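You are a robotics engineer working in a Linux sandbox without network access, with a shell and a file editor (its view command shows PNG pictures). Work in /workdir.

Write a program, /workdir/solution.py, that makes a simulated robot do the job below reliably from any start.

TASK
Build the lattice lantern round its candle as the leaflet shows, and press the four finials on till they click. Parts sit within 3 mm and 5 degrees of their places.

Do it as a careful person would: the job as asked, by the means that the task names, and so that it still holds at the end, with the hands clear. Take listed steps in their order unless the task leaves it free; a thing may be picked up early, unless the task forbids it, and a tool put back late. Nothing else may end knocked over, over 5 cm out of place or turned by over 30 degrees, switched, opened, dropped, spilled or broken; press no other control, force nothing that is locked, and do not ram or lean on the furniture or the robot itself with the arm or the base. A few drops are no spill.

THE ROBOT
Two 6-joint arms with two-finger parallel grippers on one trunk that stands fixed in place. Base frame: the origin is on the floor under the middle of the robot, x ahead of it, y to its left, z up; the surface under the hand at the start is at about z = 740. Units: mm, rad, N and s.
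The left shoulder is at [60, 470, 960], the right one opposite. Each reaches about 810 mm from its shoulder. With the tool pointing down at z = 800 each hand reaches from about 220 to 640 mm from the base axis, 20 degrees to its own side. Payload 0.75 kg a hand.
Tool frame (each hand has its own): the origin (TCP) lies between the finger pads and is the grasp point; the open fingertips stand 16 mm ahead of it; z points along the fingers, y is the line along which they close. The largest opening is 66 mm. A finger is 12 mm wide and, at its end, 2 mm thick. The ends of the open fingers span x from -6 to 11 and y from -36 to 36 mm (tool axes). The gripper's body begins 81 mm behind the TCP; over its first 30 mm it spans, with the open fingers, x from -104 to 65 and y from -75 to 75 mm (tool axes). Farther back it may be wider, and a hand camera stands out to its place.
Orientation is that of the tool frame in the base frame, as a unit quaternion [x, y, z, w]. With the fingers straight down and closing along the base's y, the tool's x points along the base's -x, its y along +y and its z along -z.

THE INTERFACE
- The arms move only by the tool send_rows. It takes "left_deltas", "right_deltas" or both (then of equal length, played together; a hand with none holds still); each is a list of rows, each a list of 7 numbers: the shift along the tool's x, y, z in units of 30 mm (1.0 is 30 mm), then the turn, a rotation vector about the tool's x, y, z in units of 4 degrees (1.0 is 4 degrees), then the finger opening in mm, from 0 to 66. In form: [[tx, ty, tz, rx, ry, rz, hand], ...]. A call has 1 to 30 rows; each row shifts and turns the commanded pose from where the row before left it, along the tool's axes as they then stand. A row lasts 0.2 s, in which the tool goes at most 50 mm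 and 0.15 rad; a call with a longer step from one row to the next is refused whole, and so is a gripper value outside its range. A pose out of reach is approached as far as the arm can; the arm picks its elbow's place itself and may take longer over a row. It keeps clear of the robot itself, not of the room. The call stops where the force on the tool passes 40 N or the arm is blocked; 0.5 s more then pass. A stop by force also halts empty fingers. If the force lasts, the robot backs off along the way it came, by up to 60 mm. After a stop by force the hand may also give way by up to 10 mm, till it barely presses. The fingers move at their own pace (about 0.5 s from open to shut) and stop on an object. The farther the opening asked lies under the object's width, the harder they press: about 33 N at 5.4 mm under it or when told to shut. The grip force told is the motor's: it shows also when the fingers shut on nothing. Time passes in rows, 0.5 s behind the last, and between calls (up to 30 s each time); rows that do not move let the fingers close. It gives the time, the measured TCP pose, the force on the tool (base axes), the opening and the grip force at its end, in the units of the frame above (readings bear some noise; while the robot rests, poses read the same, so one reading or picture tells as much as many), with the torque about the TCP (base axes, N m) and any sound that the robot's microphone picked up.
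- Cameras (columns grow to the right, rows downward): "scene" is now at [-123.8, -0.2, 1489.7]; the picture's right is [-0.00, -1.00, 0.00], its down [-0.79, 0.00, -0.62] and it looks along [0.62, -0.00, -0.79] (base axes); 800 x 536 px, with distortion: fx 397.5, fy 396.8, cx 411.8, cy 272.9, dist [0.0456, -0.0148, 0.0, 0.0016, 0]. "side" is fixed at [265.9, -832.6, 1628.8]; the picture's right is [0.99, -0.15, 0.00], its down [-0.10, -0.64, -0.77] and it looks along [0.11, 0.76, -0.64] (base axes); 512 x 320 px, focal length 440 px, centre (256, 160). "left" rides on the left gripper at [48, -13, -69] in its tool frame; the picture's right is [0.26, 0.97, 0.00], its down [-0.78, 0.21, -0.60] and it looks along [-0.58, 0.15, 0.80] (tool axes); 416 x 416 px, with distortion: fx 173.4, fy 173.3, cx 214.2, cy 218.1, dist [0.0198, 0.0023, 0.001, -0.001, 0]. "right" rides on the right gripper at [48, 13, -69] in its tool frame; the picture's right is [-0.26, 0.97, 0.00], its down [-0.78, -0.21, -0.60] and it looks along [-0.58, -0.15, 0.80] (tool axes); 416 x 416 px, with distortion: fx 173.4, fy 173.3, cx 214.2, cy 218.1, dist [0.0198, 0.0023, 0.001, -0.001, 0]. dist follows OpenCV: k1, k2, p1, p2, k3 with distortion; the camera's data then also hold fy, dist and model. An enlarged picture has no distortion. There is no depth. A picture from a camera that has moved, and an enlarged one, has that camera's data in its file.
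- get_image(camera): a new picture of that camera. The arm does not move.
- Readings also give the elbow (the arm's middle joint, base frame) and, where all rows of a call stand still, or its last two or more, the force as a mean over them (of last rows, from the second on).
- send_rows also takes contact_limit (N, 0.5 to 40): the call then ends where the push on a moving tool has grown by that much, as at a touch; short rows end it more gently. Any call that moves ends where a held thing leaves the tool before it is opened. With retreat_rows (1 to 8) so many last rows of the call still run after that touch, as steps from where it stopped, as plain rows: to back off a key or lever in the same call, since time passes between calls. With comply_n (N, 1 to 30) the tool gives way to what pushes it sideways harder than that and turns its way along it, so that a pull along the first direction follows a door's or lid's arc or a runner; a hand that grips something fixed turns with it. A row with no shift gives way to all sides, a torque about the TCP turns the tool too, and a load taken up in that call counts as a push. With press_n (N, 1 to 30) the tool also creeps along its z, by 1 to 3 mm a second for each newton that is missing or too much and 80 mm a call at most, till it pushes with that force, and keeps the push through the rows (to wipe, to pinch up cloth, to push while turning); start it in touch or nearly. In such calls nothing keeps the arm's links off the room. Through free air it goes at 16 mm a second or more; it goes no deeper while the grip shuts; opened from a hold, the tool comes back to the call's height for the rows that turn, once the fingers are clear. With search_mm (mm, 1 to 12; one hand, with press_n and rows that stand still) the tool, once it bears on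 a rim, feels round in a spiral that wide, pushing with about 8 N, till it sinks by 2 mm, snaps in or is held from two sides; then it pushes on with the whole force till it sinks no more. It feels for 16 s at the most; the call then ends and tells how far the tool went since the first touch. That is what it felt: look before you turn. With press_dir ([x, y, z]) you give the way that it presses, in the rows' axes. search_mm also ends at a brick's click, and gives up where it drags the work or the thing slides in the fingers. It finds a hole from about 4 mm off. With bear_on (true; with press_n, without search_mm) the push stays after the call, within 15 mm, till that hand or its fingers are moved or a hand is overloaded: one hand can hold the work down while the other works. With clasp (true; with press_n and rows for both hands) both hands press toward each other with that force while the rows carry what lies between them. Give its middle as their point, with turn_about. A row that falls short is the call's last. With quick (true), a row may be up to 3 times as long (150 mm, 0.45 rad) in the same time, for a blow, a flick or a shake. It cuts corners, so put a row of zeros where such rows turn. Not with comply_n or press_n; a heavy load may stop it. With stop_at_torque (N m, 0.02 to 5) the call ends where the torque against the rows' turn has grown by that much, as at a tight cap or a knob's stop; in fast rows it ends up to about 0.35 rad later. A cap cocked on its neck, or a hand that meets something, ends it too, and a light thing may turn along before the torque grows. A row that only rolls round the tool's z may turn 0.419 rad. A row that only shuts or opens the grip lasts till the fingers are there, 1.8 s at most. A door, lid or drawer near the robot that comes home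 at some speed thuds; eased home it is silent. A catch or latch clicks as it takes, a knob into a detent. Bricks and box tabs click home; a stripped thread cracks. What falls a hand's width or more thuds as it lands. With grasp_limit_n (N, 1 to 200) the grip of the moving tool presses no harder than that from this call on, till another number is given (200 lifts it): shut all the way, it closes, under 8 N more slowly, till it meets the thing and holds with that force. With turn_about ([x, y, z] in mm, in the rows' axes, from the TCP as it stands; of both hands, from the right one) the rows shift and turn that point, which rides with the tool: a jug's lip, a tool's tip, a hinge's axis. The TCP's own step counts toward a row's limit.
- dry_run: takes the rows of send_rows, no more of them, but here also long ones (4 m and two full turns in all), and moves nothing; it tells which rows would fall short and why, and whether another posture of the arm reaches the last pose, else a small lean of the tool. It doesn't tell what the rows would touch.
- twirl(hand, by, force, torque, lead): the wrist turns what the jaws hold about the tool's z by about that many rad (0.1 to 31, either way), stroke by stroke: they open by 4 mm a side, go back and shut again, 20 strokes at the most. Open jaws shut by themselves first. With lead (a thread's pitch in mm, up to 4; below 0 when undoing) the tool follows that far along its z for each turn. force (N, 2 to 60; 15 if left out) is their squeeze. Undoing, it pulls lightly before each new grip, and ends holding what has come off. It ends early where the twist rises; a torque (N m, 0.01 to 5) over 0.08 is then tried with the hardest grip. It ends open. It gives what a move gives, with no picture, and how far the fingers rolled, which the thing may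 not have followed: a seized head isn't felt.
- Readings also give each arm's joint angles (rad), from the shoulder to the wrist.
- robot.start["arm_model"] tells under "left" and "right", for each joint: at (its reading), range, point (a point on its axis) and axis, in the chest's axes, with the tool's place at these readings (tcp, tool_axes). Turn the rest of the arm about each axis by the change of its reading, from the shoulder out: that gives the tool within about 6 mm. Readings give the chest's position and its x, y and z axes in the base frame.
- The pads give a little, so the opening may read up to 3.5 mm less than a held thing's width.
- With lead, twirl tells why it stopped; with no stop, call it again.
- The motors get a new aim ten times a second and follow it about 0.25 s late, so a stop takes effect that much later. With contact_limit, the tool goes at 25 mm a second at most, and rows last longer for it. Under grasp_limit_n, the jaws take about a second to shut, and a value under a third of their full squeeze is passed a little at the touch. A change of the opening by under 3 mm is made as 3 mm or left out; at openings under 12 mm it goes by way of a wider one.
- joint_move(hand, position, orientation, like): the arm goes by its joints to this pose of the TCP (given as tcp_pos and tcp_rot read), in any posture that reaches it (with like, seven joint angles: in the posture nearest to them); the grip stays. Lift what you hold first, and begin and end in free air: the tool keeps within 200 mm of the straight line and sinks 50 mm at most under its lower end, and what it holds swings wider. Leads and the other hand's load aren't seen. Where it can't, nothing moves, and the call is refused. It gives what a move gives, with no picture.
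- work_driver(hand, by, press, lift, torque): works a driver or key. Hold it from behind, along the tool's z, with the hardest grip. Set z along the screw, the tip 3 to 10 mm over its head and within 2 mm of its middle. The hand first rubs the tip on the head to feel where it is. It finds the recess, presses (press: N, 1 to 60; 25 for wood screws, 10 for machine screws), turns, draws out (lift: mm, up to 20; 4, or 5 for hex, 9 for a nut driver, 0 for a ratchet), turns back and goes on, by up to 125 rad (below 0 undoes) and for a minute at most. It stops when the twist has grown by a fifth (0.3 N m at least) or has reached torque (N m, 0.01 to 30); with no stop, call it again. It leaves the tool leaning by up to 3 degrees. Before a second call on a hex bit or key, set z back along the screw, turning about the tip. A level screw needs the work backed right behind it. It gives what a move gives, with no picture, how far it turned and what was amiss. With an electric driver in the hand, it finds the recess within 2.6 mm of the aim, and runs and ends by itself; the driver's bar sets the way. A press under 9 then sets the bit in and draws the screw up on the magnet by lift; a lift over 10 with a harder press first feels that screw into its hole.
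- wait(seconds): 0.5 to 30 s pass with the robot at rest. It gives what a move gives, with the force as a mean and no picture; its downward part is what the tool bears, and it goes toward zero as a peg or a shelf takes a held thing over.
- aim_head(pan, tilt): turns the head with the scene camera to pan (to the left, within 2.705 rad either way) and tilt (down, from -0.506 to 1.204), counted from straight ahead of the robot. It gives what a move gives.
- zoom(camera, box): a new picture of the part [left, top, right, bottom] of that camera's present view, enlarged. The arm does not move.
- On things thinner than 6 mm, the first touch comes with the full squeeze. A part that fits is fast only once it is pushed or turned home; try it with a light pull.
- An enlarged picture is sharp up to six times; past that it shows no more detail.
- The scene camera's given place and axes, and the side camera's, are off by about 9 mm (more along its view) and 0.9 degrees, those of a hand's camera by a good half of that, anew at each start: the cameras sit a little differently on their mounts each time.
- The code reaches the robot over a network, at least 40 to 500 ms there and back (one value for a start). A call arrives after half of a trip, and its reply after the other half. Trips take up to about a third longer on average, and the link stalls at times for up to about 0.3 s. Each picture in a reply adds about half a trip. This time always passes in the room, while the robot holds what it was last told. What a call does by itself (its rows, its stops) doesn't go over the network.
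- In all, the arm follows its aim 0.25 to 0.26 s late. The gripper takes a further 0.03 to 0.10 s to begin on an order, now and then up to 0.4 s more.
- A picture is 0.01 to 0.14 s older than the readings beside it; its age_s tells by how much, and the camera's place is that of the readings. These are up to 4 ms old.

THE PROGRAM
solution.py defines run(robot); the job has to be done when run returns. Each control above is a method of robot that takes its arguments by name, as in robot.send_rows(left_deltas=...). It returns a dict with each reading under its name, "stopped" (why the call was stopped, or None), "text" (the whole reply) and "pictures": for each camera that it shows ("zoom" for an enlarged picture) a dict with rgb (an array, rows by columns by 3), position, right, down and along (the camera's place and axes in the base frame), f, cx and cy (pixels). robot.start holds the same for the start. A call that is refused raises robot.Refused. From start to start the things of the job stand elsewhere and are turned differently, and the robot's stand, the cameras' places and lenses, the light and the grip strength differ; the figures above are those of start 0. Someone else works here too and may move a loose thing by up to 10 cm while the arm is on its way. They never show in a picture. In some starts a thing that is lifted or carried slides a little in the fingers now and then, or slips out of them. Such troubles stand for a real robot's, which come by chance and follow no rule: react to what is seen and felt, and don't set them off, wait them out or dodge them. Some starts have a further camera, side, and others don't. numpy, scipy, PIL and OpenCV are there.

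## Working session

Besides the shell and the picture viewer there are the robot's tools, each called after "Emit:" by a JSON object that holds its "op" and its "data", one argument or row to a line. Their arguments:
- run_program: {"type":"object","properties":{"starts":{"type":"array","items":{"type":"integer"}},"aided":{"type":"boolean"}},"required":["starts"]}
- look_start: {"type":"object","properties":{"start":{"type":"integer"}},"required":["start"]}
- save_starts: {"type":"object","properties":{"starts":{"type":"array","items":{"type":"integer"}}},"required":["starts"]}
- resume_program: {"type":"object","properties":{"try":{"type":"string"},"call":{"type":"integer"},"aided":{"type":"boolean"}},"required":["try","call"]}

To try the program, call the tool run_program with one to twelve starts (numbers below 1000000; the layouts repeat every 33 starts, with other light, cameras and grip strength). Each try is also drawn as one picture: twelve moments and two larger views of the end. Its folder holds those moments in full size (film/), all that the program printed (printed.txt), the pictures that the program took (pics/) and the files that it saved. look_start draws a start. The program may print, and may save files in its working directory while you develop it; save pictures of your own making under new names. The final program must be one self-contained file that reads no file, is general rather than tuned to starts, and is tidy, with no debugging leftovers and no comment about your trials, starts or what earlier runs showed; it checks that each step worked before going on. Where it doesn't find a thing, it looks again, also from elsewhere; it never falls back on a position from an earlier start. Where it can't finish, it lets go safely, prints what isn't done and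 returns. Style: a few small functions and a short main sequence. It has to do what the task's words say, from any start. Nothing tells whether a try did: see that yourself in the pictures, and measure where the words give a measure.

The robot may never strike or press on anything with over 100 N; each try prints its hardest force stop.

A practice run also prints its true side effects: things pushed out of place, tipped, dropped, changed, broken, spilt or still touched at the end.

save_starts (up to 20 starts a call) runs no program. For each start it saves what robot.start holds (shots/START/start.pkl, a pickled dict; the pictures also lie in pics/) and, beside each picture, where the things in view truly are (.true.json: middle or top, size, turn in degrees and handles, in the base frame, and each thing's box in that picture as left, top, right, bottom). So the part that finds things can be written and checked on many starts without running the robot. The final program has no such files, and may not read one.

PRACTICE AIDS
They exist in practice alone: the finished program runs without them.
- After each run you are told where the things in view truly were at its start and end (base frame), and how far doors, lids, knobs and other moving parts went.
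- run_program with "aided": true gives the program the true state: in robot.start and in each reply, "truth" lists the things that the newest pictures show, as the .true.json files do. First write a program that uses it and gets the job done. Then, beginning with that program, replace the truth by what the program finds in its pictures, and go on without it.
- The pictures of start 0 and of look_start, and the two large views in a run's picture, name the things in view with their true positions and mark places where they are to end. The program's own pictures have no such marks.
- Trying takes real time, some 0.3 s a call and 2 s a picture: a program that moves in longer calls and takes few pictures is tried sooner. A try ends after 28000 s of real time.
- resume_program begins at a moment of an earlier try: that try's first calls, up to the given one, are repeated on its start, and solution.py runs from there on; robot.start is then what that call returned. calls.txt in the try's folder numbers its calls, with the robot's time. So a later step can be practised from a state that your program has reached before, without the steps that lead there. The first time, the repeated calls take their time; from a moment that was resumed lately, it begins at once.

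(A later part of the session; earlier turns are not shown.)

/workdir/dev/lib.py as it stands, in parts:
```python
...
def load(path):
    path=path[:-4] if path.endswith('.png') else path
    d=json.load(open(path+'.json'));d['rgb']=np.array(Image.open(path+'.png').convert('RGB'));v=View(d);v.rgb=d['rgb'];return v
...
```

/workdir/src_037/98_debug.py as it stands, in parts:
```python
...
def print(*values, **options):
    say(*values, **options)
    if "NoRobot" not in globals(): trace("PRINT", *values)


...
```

```bash
cd /workdir; wc -l runs/037_start255/calls.txt; tail -330 runs/037_start255/calls.txt | cut -c1-150 | awk '{print}' | grep -v "send_rows" | head -150
```

```text
1147 runs/037_start255/calls.txt
821 2131.9 s zoom
832 2167.4 s zoom
833 2167.7 s zoom
834 2168.7 s zoom
835 2168.9 s zoom
838 2175.0 s zoom
839 2175.2 s zoom
840 2176.2 s zoom
841 2176.4 s zoom
844 2181.3 s zoom
845 2181.5 s zoom
846 2182.5 s zoom
847 2182.7 s zoom
850 2187.6 s zoom
851 2187.8 s zoom
852 2188.8 s zoom
853 2189.0 s zoom
856 2193.8 s zoom
857 2194.1 s zoom
858 2195.2 s zoom
859 2195.4 s zoom
862 2200.3 s zoom
863 2200.5 s zoom
864 2201.6 s zoom
865 2201.8 s zoom
868 2206.6 s zoom
869 2206.8 s zoom
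870 2208.0 s zoom
871 2208.3 s zoom
874 2213.2 s zoom
875 2213.4 s zoom
876 2214.6 s zoom
877 2214.8 s zoom
880 2219.7 s zoom
881 2219.9 s zoom
882 2221.1 s zoom
883 2221.3 s zoom
886 2226.2 s zoom
887 2226.4 s zoom
888 2227.6 s zoom
889 2227.8 s zoom
892 2232.7 s zoom
893 2232.9 s zoom
894 2234.0 s zoom
895 2234.2 s zoom
898 2239.1 s zoom
899 2239.3 s zoom
900 2240.3 s zoom
901 2240.6 s zoom
904 2245.5 s zoom
905 2245.8 s zoom
906 2246.9 s zoom
907 2247.1 s zoom
910 2252.0 s zoom
911 2252.2 s zoom
912 2253.4 s zoom
913 2253.6 s zoom
916 2258.5 s zoom
917 2258.8 s zoom
918 2259.7 s zoom
919 2259.9 s zoom
922 2264.6 s zoom
923 2264.8 s zoom
924 2265.9 s zoom
925 2266.1 s zoom
931 2291.4 s zoom
932 2291.7 s zoom
940 2315.4 s zoom
941 2315.6 s zoom
942 2316.6 s zoom
946 2343.5 s zoom
957 2379.0 s zoom
958 2379.2 s zoom
959 2380.3 s zoom
960 2380.5 s zoom
967 2393.9 s zoom
968 2394.2 s zoom
975 2419.5 s zoom
976 2419.8 s zoom
977 2420.7 s zoom
980 2428.8 s zoom
985 2436.9 s zoom
995 2457.5 s zoom
996 2457.8 s zoom
997 2458.7 s zoom
998 2459.3 s zoom
1001 2468.8 s zoom
1014 2507.6 s zoom
1015 2507.9 s zoom
1016 2509.1 s zoom
1017 2509.3 s zoom
1025 2524.3 s zoom
1026 2524.5 s zoom
1033 2551.3 s zoom
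1034 2551.5 s zoom
1035 2552.5 s zoom
1036 2553.2 s zoom
1040 2569.1 s zoom
1050 2584.9 s zoom
1061 2613.6 s zoom
1062 2613.8 s zoom
1063 2614.8 s zoom
1064 2615.5 s zoom
1068 2631.8 s zoom
1080 2674.3 s zoom
1081 2674.6 s zoom
1082 2675.7 s zoom
1083 2675.9 s zoom
1091 2691.2 s zoom
1092 2691.4 s zoom
1099 2717.3 s zoom
1100 2717.5 s zoom
1101 2718.5 s zoom
1102 2719.1 s zoom
1105 2727.7 s zoom
1109 2734.3 s zoom
1117 2752.4 s zoom
1118 2752.6 s zoom
1119 2753.6 s zoom
1120 2754.2 s zoom
1123 2768.0 s zoom
1128 2795.2 s zoom
1133 2822.5 s zoom
1137 2841.6 s zoom
1141 2860.8 s zoom
1145 2880.0 s zoom
1146 2880.5 s zoom
```

```bash
cd /workdir; ls runs/037_start255/pics/*.png | sed 's/.*\///' | sort -n | tail -75 | tr '\n' ' '; python - <<'E'
import glob,json,re
fs=sorted(glob.glob('runs/037_start255/pics/*_zoom.json'),key=lambda f:int(re.findall(r'(\d+)_zoom',f)[0]))
print()
for f in fs[-72:]:
    j=json.load(open(f)); print(f.split('/')[-1][:-10],[round(x) for x in j['position']],round(j['f']),end=' | ')
E
sed -n 50,330p src/70_handle.py
```

```text
971_zoom.png 974_zoom.png 975_zoom.png 976_zoom.png 977_zoom.png 980_zoom.png 981_zoom.png 982_zoom.png 983_zoom.png 986_zoom.png 987_zoom.png 988_zoom.png 989_zoom.png 995_zoom.png 996_zoom.png 1005_zoom.png 1006_zoom.png 1007_zoom.png 1011_zoom.png 1022_zoom.png 1023_zoom.png 1024_zoom.png 1025_zoom.png 1032_zoom.png 1033_zoom.png 1041_zoom.png 1042_zoom.png 1043_zoom.png 1046_zoom.png 1051_zoom.png 1061_zoom.png 1062_zoom.png 1063_zoom.png 1064_zoom.png 1067_zoom.png 1080_zoom.png 1081_zoom.png 1082_zoom.png 1083_zoom.png 1091_zoom.png 1092_zoom.png 1100_zoom.png 1101_zoom.png 1102_zoom.png 1103_zoom.png 1107_zoom.png 1117_zoom.png 1128_zoom.png 1129_zoom.png 1130_zoom.png 1131_zoom.png 1135_zoom.png 1147_zoom.png 1148_zoom.png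 1149_zoom.png 1150_zoom.png 1159_zoom.png 1160_zoom.png 1167_zoom.png 1168_zoom.png 1169_zoom.png 1170_zoom.png 1173_zoom.png 1177_zoom.png 1185_zoom.png 1186_zoom.png 1187_zoom.png 1188_zoom.png 1191_zoom.png 1196_zoom.png 1201_zoom.png 1206_zoom.png 1210_zoom.png 1214_zoom.png 1215_zoom.png 
976 [452, 104, 1141] 1047 | 977 [326, 49, 947] 695 | 980 [452, 104, 1140] 493 | 981 [327, 49, 945] 228 | 982 [452, 104, 1140] 1032 | 983 [327, 49, 945] 695 | 986 [452, 104, 1140] 493 | 987 [326, 49, 945] 233 | 988 [452, 104, 1140] 1045 | 989 [326, 49, 945] 702 | 995 [338, -230, 853] 261 | 996 [338, -230, 853] 1045 | 1005 [-124, 0, 1490] 809 | 1006 [-124, 0, 1490] 1413 | 1007 [-124, 0, 1490] 2022 | 1011 [317, -204, 874] 663 | 1022 [405, 196, 1096] 419 | 1023 [267, 79, 962] 264 | 1024 [405, 196, 1096] 1048 | 1025 [267, 79, 962] 708 | 1032 [404, 196, 1096] 422 | 1033 [267, 79, 929] 225 | 1041 [-124, 0, 1490] 809 | 1042 [-124, 0, 1490] 1417 | 1043 [-124, 0, 1490] 2020 | 1046 [316, 105, 1062] 741 | 1051 [315, 103, 1020] 682 | 1061 [-124, 0, 1490] 809 | 1062 [-124, 0, 1490] 1417 | 1063 [-124, 0, 1490] 2020 | 1064 [-124, 0, 1490] 2026 | 1067 [466, -234, 882] 669 | 1080 [333, 20, 1102] 429 | 1081 [369, -106, 936] 216 | 1082 [333, 20, 1102] 1048 | 1083 [369, -106, 936] 689 | 1091 [333, 20, 1102] 429 | 1092 [369, -105, 906] 214 | 1100 [-124, 0, 1490] 809 | 1101 [-124, 0, 1490] 1417 | 1102 [-124, 0, 1490] 2022 | 1103 [-124, 0, 1490] 2026 | 1107 [301, 10, 1061] 745 | 1117 [302, 15, 1021] 682 | 1128 [-124, 0, 1490] 809 | 1129 [-124, 0, 1490] 1417 | 1130 [-124, 0, 1490] 2022 | 1131 [-124, 0, 1490] 2047 | 1135 [474, -225, 877] 671 | 1147 [258, 100, 1102] 503 | 1148 [193, 8, 930] 210 | 1149 [258, 100, 1102] 1048 | 1150 [193, 8, 930] 689 | 1159 [258, 100, 1103] 506 | 1160 [192, 8, 897] 219 | 1167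 [-124, 0, 1490] 809 | 1168 [-124, 0, 1490] 1417 | 1169 [-124, 0, 1490] 2044 | 1170 [-124, 0, 1490] 2050 | 1173 [235, 30, 1062] 737 | 1177 [235, 30, 1022] 689 | 1185 [-124, 0, 1490] 809 | 1186 [-124, 0, 1490] 1417 | 1187 [-124, 0, 1490] 2044 | 1188 [-124, 0, 1490] 2026 | 1191 [497, -261, 985] 179 | 1196 [571, -53, 983] 179 | 1201 [542, 288, 1029] 179 | 1206 [370, -280, 1007] 179 | 1210 [241, -61, 982] 179 | 1214 [367, 501, 994] 179 | 1215 [367, 501, 994] 1038 |     return where


def grasp(bench, move):
    """Closes the hand on a thing; gives the thing's pose in the hand."""
    where = approach(bench, move)
    hold = inv(move.arm.tool()) @ where
    move.arm.grip(0)
    trace("grasp", move.arm.width, to_twist(hold @ move.grip) / spread(1, 1, 1, 1, 1, 1), move.grip[:3, 3])
    if not holds(move):
        raise Trouble(f"the fingers did not close on the {move.thing.shape.name}")
    return shift(y=-(hold @ move.grip)[1, 3]) @ hold


PADS = shift(z=9)
# How far the seat, the part in the fingers and the watching camera may be from where they are thought to be.
DOUBTS = np.r_[spread(4, 4, 1.2, 0.4, 0.4, 1.5), spread(2, 0.3, 2, 0.6, 6, 0.6), spread(2, 2, 2, 0.5, 0.5, 0.5)]
BIAS = np.diag(spread(0.12, 0.12, 0.12, 0.08, 0.08, 0.08) ** 2)  # what even a perfect match may be off by


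class Load:
    """A part in a hand, on its way to a goal. Poses are as that arm reckons them: the offset leads there
    from the bench's frame, the skew from the other arm's, and the hold is the part's pose in the hand."""

    def __init__(self, bench, move):
        self.bench, self.arm, self.shape = bench, move.arm, move.thing.shape
        self.foot = (0, 0, -15 if self.shape is POST else 0)
        self.first_hold, self.slips = grasp(bench, move), np.zeros((3, 6))
        self.aim_at(move.thing.pose)

    def aim_at(self, goal):
        """Notes the things that the part goes into at its goal, how deep, and where its foot enters."""
        self.goal, self.seat, self.depth, self.outcome = goal, [], 0, "put"
        x, y, z = apply(inv(self.bench.base.pose), goal[:3, 3])
        if max(abs(x), abs(y)) < 75 and z > 15:
            self.seat, self.depth, self.outcome = self.bench.all("built"), HANDLING[self.shape].depth, "built"
        elif any(apart(slot, goal)[0] < 8 for slot in self.bench.slots(self.shape)):
            self.seat, self.depth = self.bench.all(RACKS[self.shape][0], "racked"), 15 if self.shape is POST else 30
        self.mouth = shift(z=self.depth) @ goal @ pose(self.foot)
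        self.correct(self.slips * [[-1], [0], [-1]])

    def correct(self, step):
        self.slips += step.reshape(3, 6)
        self.offset, slid, self.skew = (pivot @ from_twist(slip) @ inv(pivot)
                                        for pivot, slip in zip((self.mouth, PADS, self.mouth), self.slips))
        self.hold = slid @ self.first_hold

    def over(self, height, aside=(0, 0)):
        """The tool pose that puts the part so far over its goal."""
        return shift(*aside, height) @ self.offset @ self.goal @ inv(self.hold)

    def miss(self):
        """How far the part's foot is from its goal sideways and upward, and how much the part is tilted."""
        now, goal = self.arm.tool() @ self.hold, self.offset @ self.goal
        way = apply(now, self.foot) - apply(goal, self.foot)
        return np.hypot(*way[:2]), way[2], np.linalg.norm(now[:3, 2] - goal[:3, 2])

    def told(self):  # trace
        now, goal = self.arm.tool() @ self.hold, self.offset @ self.goal  # trace
        return np.r_[apply(now, self.foot) - apply(goal, self.foot), to_twist(now @ inv(goal))[3:] / DEG]  # trace

    def watch(self):
        """Brings the other hand's camera to where it sees the most of the part; gives the arms that see it."""
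        def merit(eye):
            rays = (points - eye) / np.linalg.norm(points - eye, axis=1, keepdims=True)
            return ConvexHull(np.vstack([rays, [0, 0, 0]])).volume * in_sight(eye, points, cover).mean() ** 2

        watcher, cover = self.arm.other, self.arm.body() + self.bench.placed()
        points = apply(self.arm.tool() @ self.hold, self.shape.points[self.shape.points[:, 2] < 50])
        swept = [part for down in np.linspace(0, self.depth + 22, 3)
                 for part in moved(shift(z=-down), self.arm.body() + self.arm.holding())]
        options = lookouts(watcher, [self.mouth[:3, 3]], (110, 240), obstacles(self.bench) + swept, 4000, 1.35, 20)[:80]
        self.arm.relax()
        for q in sorted(options, key=lambda q: -merit(watcher.camera(q)[:3, 3]))[:3]:
            with contextlib.suppress(Trouble):
                travel(watcher, watcher.tool(q), obstacles(self.bench))
                watcher.relax()
                trace("watch", len(options), watcher.camera()[:3, 3] - self.mouth[:3, 3], q)
                return [watcher, self.arm]
        return [self.arm]

    def views(self, eyes, points):
        views = [eye.view(points) for eye in eyes]
        for eye, view in zip(eyes, views):
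            view.pose = view.pose if eye is self.arm else self.skew @ view.pose
        return views

    def cover(self):
        """What may hide part or seat, but for these two themselves."""
        return (self.arm.body() + moved(self.skew, self.arm.other.body())
                + moved(self.offset, self.bench.placed(*self.seat)))

    def has_slid(self, eyes):
        """Whether the part fits the pictures clearly better lower down in the fingers; the hold then follows it."""
        part, pads = self.arm.holding(), self.arm.tool() @ PADS
        views = self.views(eyes, corners_of(part + moved(shift(z=-20), part)))
        cover = self.cover() + moved(self.offset, [(thing.shape, thing.pose) for thing in self.seat])
        fits = []
        for slide in (shift(z=-down) for down in range(0, 26, 5)):
            matches = [match([view], moved(slide, part), pads, DOUBTS[6:12] + SLIGHT / 3, cover) for view in views]
            move = max(matches, key=lambda fit: fit[1])[0] @ slide
            fits.append((np.mean([fit[1] for fit in matches]), move))
            trace("      slide", -slide[2, 3], np.array([fit[1] for fit in matches]), *[(fit[0] @ slide @ pads - pads)[:3, 3].round(1) for fit in matches])
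        quality, move = max(fits, key=lambda fit: fit[0])
        if quality < max(fits[0][0] + 0.05, 0.35) or (pads - move @ pads)[2, 3] < 3:
            return False
        for view in views: snap("slid", view, moved(move, part), cover)
        trace("SLID", quality, fits[0][0], (move @ pads - pads)[:3, 3])
        self.first_hold = inv(self.arm.tool()) @ move @ self.arm.tool() @ self.hold
        self.correct(-self.slips)
        return True

    def locate(self, eyes):
        seen = self.look(eyes)
        if not (self.look(eyes) if self.has_slid(eyes) else seen) and self.seat:
            raise Trouble(f"the {self.shape.name} and its place cannot be seen")

    def look(self, eyes):
        """Corrects offset, hold and skew by these arms' pictures; tells whether part and seat were both seen."""
        arm, region = self.arm, abs(corners_of([(self.shape, np.eye(4))])).max(0) * [1, 1, 0] + [30, 30, 45]
        views = self.views(eyes, apply(self.mouth, list(itertools.product(*zip(region, -region)))))
        known, pull_back, seen = np.diag(DOUBTS ** -2), -self.slips.ravel() / DOUBTS ** 2, [not self.seat, False]
        for (eye, view), k in itertools.product(zip(eyes, views), (0, 1)):
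            bodies = [moved(self.offset, [(thing.shape, thing.pose) for thing in self.seat]), arm.holding()]
            pivot, effect = (self.offset @ self.mouth, arm.tool() @ PADS)[k], np.eye(6, 18, 6 * k)
            if eye is not arm:
                effect[:, 12:], view.pose = -carried(self.mouth, pivot), self.skew @ eye.camera()
            sigma = np.sqrt(np.diag(effect @ inv(known) @ effect.T))
            move, quality, information = refine(view, bodies[k], pivot, sigma, bodies[1 - k] + self.cover())
            trace("   refine", "holder " if eye is arm else "watcher", ("seat", "part")[k], quality, to_twist(inv(pivot) @ move @ pivot) / spread(1, 1, 1, 1, 1, 1))
            if quality > FOUND:
                weight = effect.T @ np.linalg.solve(np.eye(6) + information @ BIAS, information)
                known, seen[k] = known + weight @ effect, True
                self.correct(np.linalg.solve(known, weight @ to_twist(inv(pivot) @ move @ pivot)))
        self.correct(np.linalg.solve(known, pull_back))
        for eye, view in zip(eyes, views): view.pose = (np.eye(4) if eye is arm else self.skew) @ eye.camera(); snap("look", view, arm.holding() + moved(self.offset, [(t.shape, t.pose) for t in self.seat]), arm.body() + moved(self.skew, arm.other.body()))  # trace
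        trace("   slips", *(self.slips / spread(1, 1, 1, 1, 1, 1)).round(1))
        return all(seen)

    def enters(self, eyes, aside):
        """Lowers the part from over its goal; tells whether it has gone in, a wide part with all its corners."""
        start = self.over(self.depth + 3, aside)
        self.arm.line(start, 3)
        if not self.arm.settle(start, apply(self.hold, self.foot), (0.6, 0.6, 2)):
            return False
        trace("over", self.told())
        self.arm.line(self.over(max(self.depth - 7, 0), aside), 2, free=False)
        trace("down", self.depth - 7, self.told(), self.arm.reply[self.arm.side + "_force"])
        if self.miss()[1] > self.depth - 1.8 or self.shape not in (PANE, CROWN):
            return self.miss()[1] < self.depth - 1.8
        self.look(eyes)
        trace("entered", self.told())
        sideways, height, tilt = self.miss()
        return sideways < 2.5 and height + 50 * tilt < self.depth - 1.2

    def slides_down(self):
        for height in np.linspace(self.depth - 7, 0, (self.depth + 22) // 30 + 1)[1:]:
            self.arm.line(self.over(height), 2 if self.depth < 30 else 6, free=False)
            trace("down", round(height), self.told(), self.arm.reply[self.arm.side + "_force"])
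            if self.miss()[1] > height + 7:
                return False
        return True

    def press_home(self, eyes):
        """Presses the part down lightly; tells whether it is seated."""
        for force in (4, 9):
            self.arm.press(self.over(0), apply(self.hold, self.foot), force)
            trace("pressed", force, self.told(), self.arm.reply[self.arm.side + "_force"])
            if self.arm.clicked or self.miss()[1] < (3 if self.shape is FINIAL else 1.5):
                break
        self.arm.relax()
        self.look(eyes)
        trace("seen", self.told())
        _, height, tilt = self.miss()
        return height < min(self.depth / 2, 6) and tilt < (8 if self.shape is FINIAL else 3) * DEG

    def insert(self, beside):
        """Tries until the part has gone into its place, with a new look and a slightly other aim each time."""
        eyes, jams = self.watch(), 0
        inward = (self.arm.shoulder - self.goal[:3, 3])[:2]
        inward *= 0.4 / np.linalg.norm(inward)  # a sinking hand drifts away from its shoulder
        for attempt in range(16):
            self.locate(eyes)
            if attempt == 0 and any(beside):
                self.arm.line(self.over(self.depth + 6, beside), 5)
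            spiral = 0.25 * np.sqrt(max(attempt - 3, 0)) * np.array([np.cos(2.4 * attempt), np.sin(2.4 * attempt)])
            entered = self.enters(eyes, inward + spiral)
            if entered and self.slides_down() and self.press_home(eyes) or self.arm.clicked:
                return
            jams += entered and self.miss()[1] < min(self.depth / 2, 20)
            if jams == 2:
                raise Stuck(f"the {self.shape.name} does not go right home")
            self.lift(self.depth + 8)
        raise Trouble(f"the {self.shape.name} does not go in")

    def lift(self, height):
        """Draws the part straight up, if it is at its goal, until it is so high over it."""
        sideways, above, _ = self.miss()
        if sideways < 25 and above < height:
            tool = shift(z=height - above) @ self.arm.tool() if sideways > 8 else self.over(height)
            self.arm.line(tool, 6, free=False)

    def put(self, goal):
        """Carries the part to a goal; a pane arrives beside the posts' dowels, which leave it little room."""
        self.aim_at(goal)
        distance, height = (22, 14) if self.depth > 100 else (0, 22)
        beside = distance * goal[:2, 1] * np.sign(goal[:3, 1] @ (self.arm.shoulder - goal[:3, 3]))
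        travel(self.arm, self.over(self.depth + height, beside), obstacles(self.bench))
        if self.seat:
            self.insert(beside)
        else:
            self.locate([self.arm])
            self.arm.line(self.over(4), 4)
            self.arm.line(self.over(-0.5), 2, free=False)

    def put_back(self, origin):
        """Returns the part to where it was, or at least lowers it until it rests on something."""
        try:
            self.lift(self.depth + 12)
            park(self.arm.other, self.bench)
            self.put(origin)
        except Trouble:
            height = np.inf
            while self.arm.tool()[2, 3] < height - 3:
                height = self.arm.tool()[2, 3]
                self.arm.line(shift(z=-8) @ self.arm.tool(), 3, free=False)


def carry(bench, move):
    """Takes a part to its goal."""
    arm, thing, origin, load = move.arm, move.thing, move.thing.pose, Load(bench, move)
    thing.state, arm.load = "held", load
    try:
        load.lift(max(LIFT, load.depth + 12))
        load.put(move.goal)
        thing.pose, thing.state = move.goal, load.outcome
    except Trouble as trouble:
        trace("TROUBLE", trouble, move.arm.width)
        if holds(move) and not (arm.clicked or isinstance(trouble, Stuck)):
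            with contextlib.suppress(Trouble):
                load.put_back(origin)
        thing.pose = min(origin, move.goal, key=lambda place: apart(place, arm.tool() @ load.hold)[0])
        thing.state = "put"
        raise
    finally:
        arm.load = None


def slide_base(bench, move):
    arm = move.arm
    hold = grasp(bench, move)
    path = np.array(slide_path(arm.tool() @ hold, move.goal))
    arm.follow(arm.joints_for(shift(z=3) @ path @ inv(hold)), 10, free=False)
    arm.line(shift(z=-0.5) @ move.goal @ inv(hold), 3, free=False)
    bench.base.pose = move.goal


def press_on(bench, move):
    """Presses a finial down, harder and harder until it clicks."""
    arm, tips = move.arm, (0, 0, 16)
    approach(bench, move)
    above = sight(bench, arm, move.thing) @ move.grip
    arm.settle(above, tips, (0.7, 0.7, 2))
    arm.line(shift(z=1 - HOVER) @ above, 1.5, free=False)
    for force in (8, 13, 18, 23, 27, 31):
        if arm.clicked:
            return
        trace("pressing", force, apply(arm.tool(), tips) - apply(shift(z=-HOVER) @ above, tips), arm.reply[arm.side + "_force"], arm.width, move.grip[2, :2])
        sunk = np.clip((above - arm.tool())[2, 3], HOVER - 2, HOVER + 5)
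        arm.press(shift(z=-sunk) @ above, tips, force)
    if not arm.clicked:
        raise Trouble("there was no click")


def perform(bench, action, move):
    """Makes a move, takes the hands away and looks at the result. Grips that failed are avoided from then on."""
    arm, thing, doubtful = move.arm, move.thing, [move.thing]
    arm.clicked = False
    try:
        action(bench, move)
    except Trouble as trouble:
```

```bash
cd /workdir; P=runs/037_start255/pics; python dev/mont.py pics/a.png 5 0.55 $P/{1011,1067,1082,1083,1091,1092,1101,1107,1117,1129,1135,1149,1150,1159,1160,1168,1173,1177,1186,1196}_zoom.png; sed -n 330,420p src/70_handle.py; cat src/90_main.py
```

```text
    except Trouble as trouble:
        print(f"Handling the {thing.shape.name}: {trouble}.")
        arm.mishaps.append((move.goal if thing.state == "put" else thing.pose) @ move.grip)
        doubtful = bench.all(thing.shape)
    with contextlib.suppress(Trouble):
        arm.relax()
    for _ in range(2):
        with contextlib.suppress(Trouble):
            arm.grip(move.how.opening)
            break
    with contextlib.suppress(Trouble):
        arm.line(arm.tool() @ shift(z=-STAND_OFF), 10, free=False)
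    thing.clicked = arm.clicked
    park(arm.other, bench)
    park(arm, bench)
    bench.survey(doubtful)


# ---------------------------------------------------------------- the job

def look_around(bench, arms, shape):
    """Searches with the hands' cameras for a part that the head's does not show."""
    for x, y in itertools.product((0.8, 0.25), (0.15, 0.5, 0.85)):
        arm, spot = arms[y < 0.6], np.r_[bench.low + (x, y) * (bench.high - bench.low), TABLE]
        options = lookouts(arm, [spot], (200, 240), obstacles(bench))
        if len(options):
            travel(arm, arm.tool(options[arm.camera(options)[:, 2, 2].argmin()]), obstacles(bench))
            bench.search_missing(arm, arm.view(), arm.body())
            park(arm, bench)
        if any(thing.state != "built" for thing in bench.all(shape)):
            return
    raise Trouble(f"a {shape.name} was not found")


def find_bench(robot):
    for pan, tilt in ((0.0, 0.9), (0.12, 0.8), (-0.12, 1.0)):
        with contextlib.suppress(Trouble):
            return Bench(robot, pan, tilt)
    raise Trouble("the racks, the base or the leaflet were not found")


def bring_base_near(bench, arms):
    """Clears the way and slides the base to where the hands reach all round it."""
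    sites = list(rate_sites(bench, arms))
    for _ in range(14):
        checkpoint(bench.robot, bench, arms)
        move = next_site_move(bench, arms, sites)
        perform(bench, slide_base if move.thing is bench.base else carry, move)
        distance, angle = apart(bench.base.pose, move.goal)
        if move.thing is bench.base and distance < 12 and angle < 8 * DEG:
            return
    raise Trouble("the base could not be brought near")


def assemble(bench, arms, shape):
    """Fills all seats of one kind of part, and presses each finial on until it clicks."""
    for _ in range(8 + 4 * len(SEATS[shape])):
        checkpoint(bench.robot, bench, arms)
        parts = [thing for thing in bench.all(shape) if thing.state != "built"]
        unclicked = [thing for thing in bench.all(shape) if shape is FINIAL and thing.state == "built"
                     and not thing.clicked and thing.presses < 3]
        if unclicked:
            unclicked[0].presses += 1
            perform(bench, press_on, pressing_move(bench, arms, unclicked[0]))
        elif not bench.free_seats(shape):
            return
        elif parts:
            perform(bench, carry, next_move(bench, arms, parts, bench.free_seats(shape)))
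        else:
            look_around(bench, arms, shape)
    raise Trouble(f"a {shape.name} could not be put in its place")


def run(robot):
    robot = Counted(robot); SNAPS[0] = 0  # trace
    if RESUME: return resumed(robot)  # trace
    arms, left_to_do = [Arm(robot, side) for side in ("left", "right")], list(SEATS)
    arms[0].other, arms[1].other = arms[::-1]
    try:
        for arm in arms:
            clear_the_view(arm)
        bench = find_bench(robot)
        for arm in arms:
            arm.errors[6:9] = arms[0].errors[6:9]
            calibrate(arm, bench)
            park(arm, bench)
        bench.survey()
        bring_base_near(bench, arms)
        while left_to_do:
            assemble(bench, arms, left_to_do[0])
            del left_to_do[0]
    except Trouble as trouble:
        print(f"Stopped: {trouble}. Not done: {', '.join(shape.name for shape in left_to_do)}.")
        return
    silent = sum(not finial.clicked for finial in bench.all(FINIAL))
    print(f"Not done: {silent} of the finials did not click." if silent else "The lantern is built.")
```

View /workdir/pics/a.png

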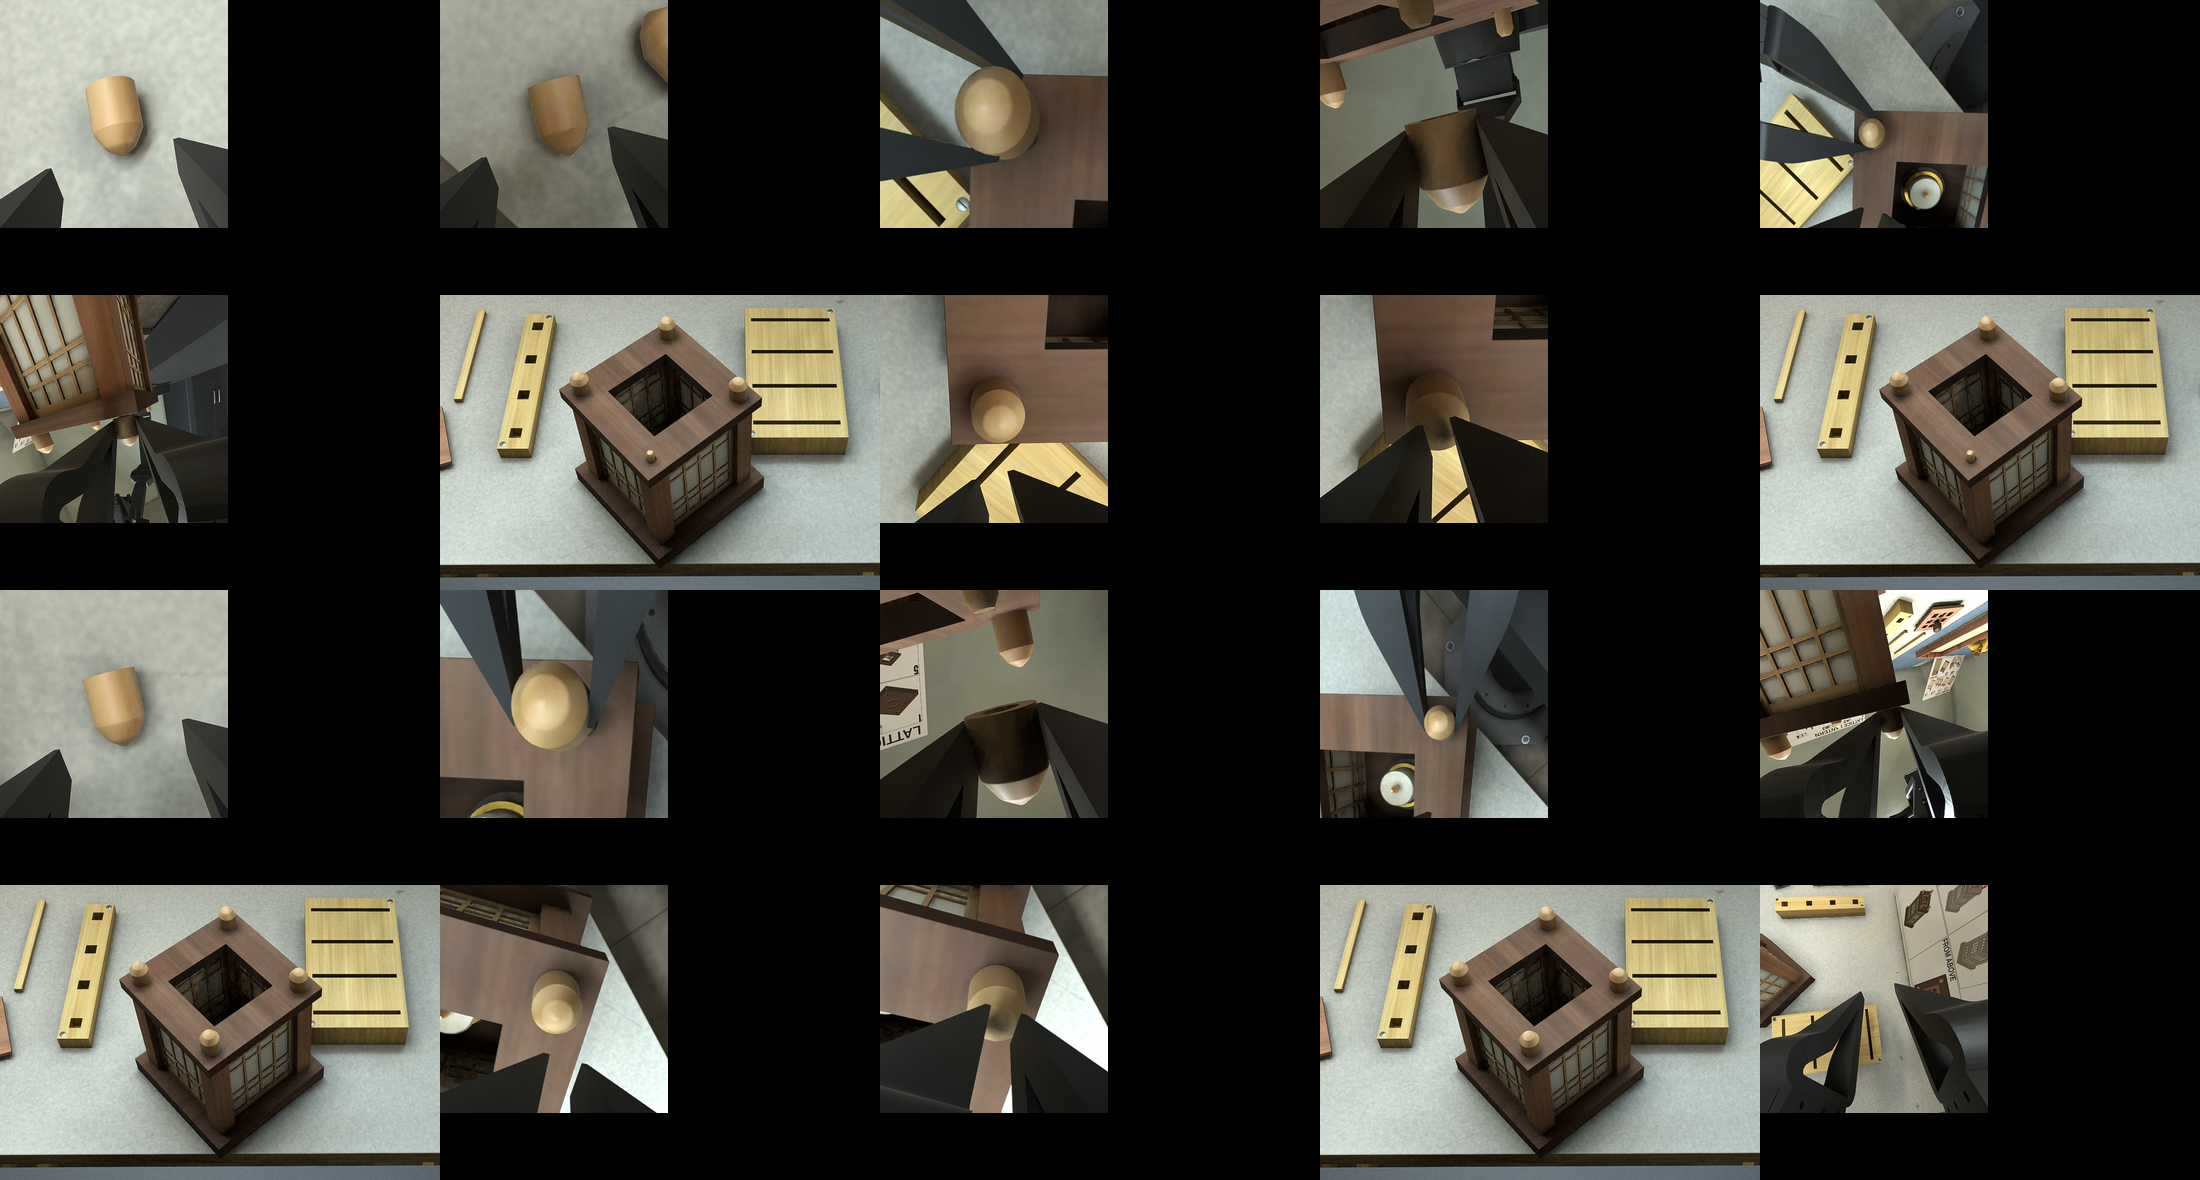

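```bash
cd /workdir; cat src/45_bench.py
```

```text
# ---------------------------------------------------------------- what is on the bench

class Trouble(Exception):
    """A step did not work out."""


class Stuck(Trouble):
    """A part has gone most of the way into its place, and is best let go of there."""


def resting(count, span, *attitudes):
    """Poses on the table at the origin: each attitude at so many headings."""
    return [shift(z=TABLE) @ turn("z", span * k / count) @ attitude
            for attitude in attitudes or [np.eye(4)] for k in range(count)]


def lying(radius, length):
    return shift(z=radius) @ turn("y", QUARTER) @ shift(z=-length / 2)


UPRIGHT = resting(1, 0)
FALLEN_POST = [lying(10, 130) @ roll for roll in SQUARE]
# How the parts may lie on the table: as they are laid out, and after a fall.
RESTS = {CROWN: [resting(18, QUARTER, shift(z=6))],
         GRILLE: [resting(12, QUARTER)],
         SOCKET: [UPRIGHT],
         CANDLE: [UPRIGHT, resting(24, 4 * QUARTER, lying(18.5, 50))],
         FINIAL: [resting(24, 4 * QUARTER, lying(9, 25)), UPRIGHT],
         POST: [resting(48, 4 * QUARTER, *FALLEN_POST)],
         PANE: [resting(48, 4 * QUARTER, lying(2.5, 129) @ SQUARE[1])]}
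PUT_DOWN = {GRILLE: UPRIGHT, SOCKET: UPRIGHT, CANDLE: UPRIGHT, CROWN: resting(3, QUARTER),
            FINIAL: UPRIGHT + resting(8, 4 * QUARTER, lying(9, 25))}
ON_TABLE, PROPPED = spread(3, 3, 1, 0.6, 0.6, 5), spread(3, 3, 4, 3, 3, 3)  # the crown lies on laths
IN_SEAT = spread(1, 1, 7, 2, 2, 1.5)
FOUND, FAINT = 0.42, 0.25  # the share of its edges that has to show of a thing sought, and of one just put there


def corners_of(placed):
    return np.vstack([apply(where, hull) for shape, where in placed for hull in shape.hulls])


def middle_of(placed):
    corners = corners_of(placed)
    return (corners.min(0) + corners.max(0)) / 2


def moved(move, placed):
    return [(shape, move @ where) for shape, where in placed]


class Thing:
    def __init__(self, shape, where, state="loose"):
        self.shape, self.pose, self.state = shape, where, state  # fixed, racked, loose, held, put or built
        self.clicked, self.presses = False, 0


class Bench:
    """The things on the table, in the frame of the head camera, levelled to the table top."""

    def __init__(self, robot, pan, tilt):
        self.robot, self.things, self.cells = robot, [], GRID.reshape(-1, 3)
        robot.aim_head(pan=pan, tilt=tilt)
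        self.wide = View(robot.get_image(camera="scene")["pictures"]["scene"])
        self.find_fixtures()
        self.survey()

    def all(self, *kinds):
        """The things that have one of these shapes or states."""
        return [thing for thing in self.things if thing.shape in kinds or thing.state in kinds]

    def placed(self, *left_out):
        return [(thing.shape, thing.pose) for thing in self.things
                if thing not in left_out and thing.state not in ("held", *left_out)]

    def free_seats(self, shape):
        built = [thing.pose for thing in self.all(shape) if thing.state == "built"]
        return [seat for seat in self.base.pose @ np.array(SEATS[shape])
                if all(apart(seat, where)[0] > 20 for where in built)]

    def slots(self, shape):
        """The ways in which a part can stand in its rack."""
        rack, slots = RACKS.get(shape, (None, []))
        return [self.all(rack)[0].pose @ slot @ twist for slot in slots for twist in SQUARE[:4 if shape is POST else 1]]

    def shows(self, points, *left_out):
        """Which of these points no thing hides from the head camera."""
        return in_sight(self.wide.pose[:3, 3], points, self.placed(*left_out))

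    def view(self, points, margin=10):
        """The head camera's picture of these points."""
        pixels = self.wide.project(points)
        size = np.array(self.wide.image.shape[1::-1])
        half = size * np.clip(((np.ptp(pixels, axis=0) / 2 + margin) / size).max(), 1 / 12, 1 / 2)
        middle = np.clip((pixels.min(0) + pixels.max(0)) / 2, half, size - half)
        box = [int(v) for v in (*(middle - half), *(middle + half))]
        view = View(self.robot.zoom(camera="scene", box=box)["pictures"]["zoom"])
        view.pose = self.wide.pose
        return view

    def overview(self):
        return self.view(self.cells + [0, 0, TABLE], 4)

    def search(self, eye, overview, body, rests, sigma, known):
        """The pose of a body that an overview shows and a closer picture by the same eye bears out, or None."""
        for poses in itertools.islice(likely_places(overview, body, rests, known, self.cells), 4):
            view = eye.view(corners_of(moved(poses[0], body)))
            pivot = pose(middle_of(moved(poses[0], body)), overview.pose[:3, :3] if sigma[2] > 9 else np.eye(3))
            fits = [(*match([view], moved(where, body), pivot, sigma, known), where) for where in poses]
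            move, quality, _, where = max(fits, key=evidence)
            colours = likeness(view, moved(move @ where, body), known)
            trace("search", body[0][0].name, (move @ where)[:3, 3], quality, colours)
            if quality > FOUND and colours > 0.58:
                return move @ where
        return None

    def level(self, overview):
        """Corrects the camera's height and tilt so that the racks and the base stand flat on the table."""
        middle = self.wide.pose[:3, 3]
        weight, pull = inv(np.diag([15.0, DEG, DEG]) ** 2), np.zeros(3)
        for thing in self.all("fixed", BASE):
            x, y, _ = thing.pose[:3, 3] - middle
            effect = np.array([[1, y, -x], [0, 1, 0], [0, 0, 1]])
            trust = effect.T @ np.diag([0.7, 0.2 * DEG, 0.2 * DEG] ** np.array(-2.0))
            weight += trust @ effect
            pull += trust @ [TABLE - thing.pose[2, 3], thing.pose[1, 2], -thing.pose[0, 2]]
        move = pose(middle) @ from_twist(np.r_[0, 0, np.linalg.solve(weight, pull), 0]) @ pose(-middle)
        self.wide.pose = overview.pose = move @ self.wide.pose
        for thing in self.things:
            thing.pose = move @ thing.pose

    def stand_flat(self, group, sigma):
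        """Slides a rack with its parts, or the base, along the line of sight onto the table and matches it again."""
        eye, where, body = self.wide.pose[:3, 3], group[0].pose, [(thing.shape, thing.pose) for thing in group]
        ray, middle = middle_of(body) - eye, apply(inv(where), middle_of(body))
        pivot = pose(eye + ray * (TABLE + middle[2] - eye[2]) / ray[2])
        flat = pivot @ turn("z", heading(where)) @ pose(-middle) @ inv(where)
        move, _, _ = match([self.view(corners_of(body))], moved(flat, body), pivot, sigma, self.placed(*group))
        for thing in group:
            thing.pose = move @ flat @ thing.pose

    def find_fixtures(self):
        """Finds the racks with their parts, the base, the table's edges and the leaflet."""
        overview, groups = self.overview(), []
        racks = [(rack, [(part, slot) for slot in slots], UPRIGHT) for part, (rack, slots) in RACKS.items()]
        for shape, parts, rests in [*racks, (BASE, [], resting(18, QUARTER))]:
            where = self.search(self, overview, [(shape, np.eye(4)), *parts], rests, spread(3, 3, 15, 1, 1, 2),
                                self.placed())
            if where is None:
                raise Trouble(f"the {shape.name} was not found")
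            groups.append([Thing(shape, where, "fixed" if parts else "built")]
                          + [Thing(part, where @ slot, "racked") for part, slot in parts])
            self.things += groups[-1]
            self.level(overview)
        for sigma in [spread(3, 3, 3, 0.5, 0.5, 0.5)] * 2 + [spread(2, 2, 0.05, 0.02, 0.02, 0.5)]:
            for group in groups:
                self.stand_flat(group, sigma)
            self.level(overview)
        self.base = self.all(BASE)[0]
        trace("fixtures", (inv(groups[0][0].pose) @ groups[1][0].pose)[:3, 3], self.wide.pose[:3, 3])
        self.find_edges(overview)
        self.find_leaflet()

    def find_edges(self, overview):
        """The table's near and side edges, from the bare top in front of the racks."""
        bare = sample(overview, colour_map(overview, "table"), GRID + [0, 0, TABLE]) > 0.5
        x, y = GRID[:, 0, 0], GRID[0, :, 1]
        racks = np.array([rack.pose[:2, 3] for rack in self.all(POST_RACK, PANE_RACK)])
        between = (y > racks[:, 1].min()) & (y < racks[:, 1].max())
        rows = np.flatnonzero((bare[:, between].mean(1) < 0.3) & (x < racks[:, 0].min() - 30))
        front = x[rows.max() + 1] if len(rows) else x[0]
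        off = bare[(x > front) & (x < front + 200)].mean(0) < 0.12
        right = np.max(y, where=off & (y < racks[:, 1].min() - 90), initial=y[0])
        left = np.min(y, where=off & (y > racks[:, 1].max() + 90), initial=y[-1])
        trace("edges", front - racks[:, 0].min(), right, left)
        self.low, self.high = np.array([front, right]), np.array([racks[:, 0].max() + 300, left])
        places = self.cells[:, :2]
        self.cells = self.cells[((places > self.low - 9) & (places < self.high + (90, 30))).all(1)]

    def find_leaflet(self):
        """Finds the leaflet behind the racks; the cells that it hides are not searched from then on."""
        behind = self.cells[abs(self.cells[:, 0] - self.high[0] + 25) < 55]
        view = self.view(np.vstack([behind + [0, 0, TABLE], behind + [80, 0, TABLE + 310]]))
        rests = [shift(z=TABLE) @ turn("z", angle * DEG - QUARTER) @ turn("x", 75 * DEG) for angle in range(-12, 13, 3)]
        for poses in likely_places(view, [(LEAFLET, np.eye(4))], rests, self.placed(), behind):
            move, _, _ = match([view], [(LEAFLET, poses[0])], pose(poses[0][:3, 3]), ON_TABLE, self.placed())
            self.leaflet = move @ poses[0]
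            cover = [(LEAFLET, self.leaflet @ shift(z=-5))]
            self.cells = self.cells[in_sight(self.wide.pose[:3, 3], self.cells + [0, 0, TABLE + 9], cover)]
            trace("leaflet", self.leaflet[:2, 3] - self.all(POST_RACK)[0].pose[:2, 3], heading(self.leaflet) / DEG + 90, _.diagonal()[:3], (self.leaflet - poses[0])[:3, 3])
            return
        raise Trouble("the leaflet was not found")

    def refit(self, things, sigma, view=None, enough=FOUND):
        """The move that lays these things onto a picture, by default a close one; None if they are not there."""
        body, known = [(thing.shape, thing.pose) for thing in things], self.placed(*things)
        close = view is None  # trace
        view = view or self.view(corners_of(body))
        move, quality, _ = refine(view, body, pose(middle_of(body)), sigma, known)
        if close or quality < 0.5: trace("refit", close, things[0].shape.name, quality, to_twist(inv(pose(middle_of(body))) @ move @ pose(middle_of(body))) / spread(1, 1, 1, 1, 1, 1))
        if close: snap("refit", view, moved(move, body), known)
        return move if quality > enough else None

    def follow_lantern(self, overview):
        """Measures where the lantern stands, and searches for it if it has been moved."""
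        built, sigma = self.all("built"), spread(3, 3, 0.3, 0.1, 0.1, 3)
        move = self.refit(built, sigma)
        if move is None:
            body = [(thing.shape.unpainted(), inv(self.base.pose) @ thing.pose) for thing in built]
            rests = resting(20, QUARTER, turn("z", heading(self.base.pose) - QUARTER / 2))
            where = self.search(self, overview, body, rests, sigma, self.placed("built", "put", "loose"))
            if where is None:
                raise Trouble("the lantern was not found")
            move = where @ inv(self.base.pose)
        for thing in built + [thing for thing in self.all("put") if self.seats(thing)]:
            thing.pose = move @ thing.pose

    def seats(self, thing):
        """Whether a part sits upright at one of the free seats."""
        return thing.pose[2, 2] > np.cos(4 * DEG) and any(
            apart(seat, thing.pose)[0] < 2.6 for seat in self.free_seats(thing.shape))

    def survey(self, doubtful=()):
        """Checks where everything is, and searches for what is gone or has not been seen yet."""
        overview = self.overview()
        self.follow_lantern(overview)
        for thing in list(self.things):
            in_view = self.shows(apply(thing.pose, thing.shape.points), thing).mean() > 0.3
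            if thing.state == "built" and thing in doubtful and in_view and thing is not self.base:
                if self.refit([thing], SLIGHT / 2, enough=FAINT) is None:
                    thing.state = "put"
            if thing.state == "put" or thing.state in ("loose", "racked") and in_view:
                self.check(thing, overview)
        self.search_missing(self, overview)
        self.map_bare_table(overview)
        trace("built", *[f"{t.shape.name[:3]}:{self.shows(apply(t.pose, t.shape.points), t).mean():.1f}/{match([overview], [(t.shape, t.pose)], t.pose, SLIGHT, self.placed(t))[1]:.2f}" for t in self.all("built")])

    def map_bare_table(self, overview):
        """Notes how far each cell of the table is from anything that is neither table top nor a known thing."""
        plain = np.maximum(colour_map(overview, "table"), silhouettes(overview, self.placed(), 4))
        bare = np.uint8(sample(overview, plain, GRID + [0, 0, TABLE]) > 0.2)
        self.room = CELL * cv2.distanceTransform(cv2.medianBlur(bare, 3), cv2.DIST_L2, 3)

    def check(self, thing, overview):
        """Follows a thing that has shifted, counts one as built that sits right, and forgets one that is gone."""
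        if thing.state != "put":
            move = self.refit([thing], ON_TABLE, overview)
            if move is not None and apart(thing.pose, move @ thing.pose)[0] < 3:
                return
        seated = self.seats(thing)
        sigma = IN_SEAT if seated else PROPPED if thing.shape is CROWN else ON_TABLE
        move = self.refit([thing], sigma, enough=FAINT if seated and thing.shape is FINIAL else FOUND)
        if move is None:
            self.things.remove(thing)
        elif seated and (move @ thing.pose - thing.pose)[2, 3] < 3.5 and move[2, 2] > np.cos(4 * DEG):
            thing.state = "built"
        else:
            thing.pose, thing.state = move @ thing.pose, "loose"
            for slot, twin in itertools.product(self.slots(thing.shape), SQUARE[::2 if thing.shape is PANE else 4]):
                distance, angle = apart(slot @ twin, thing.pose)
                if distance < 5 and angle < 8 * DEG:
                    thing.pose, thing.state = slot, "racked"

    def search_missing(self, eye, overview, cover=()):
        for shape, choices in RESTS.items():
            for rests in choices:
                while len(self.all(shape)) < len(SEATS[shape]):
                    where = self.search(eye, overview, [(shape, np.eye(4))], rests,
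                                        PROPPED if shape is CROWN else ON_TABLE, [*self.placed(), *cover])
                    if where is None:
                        break
                    self.things.append(Thing(shape, where))
```

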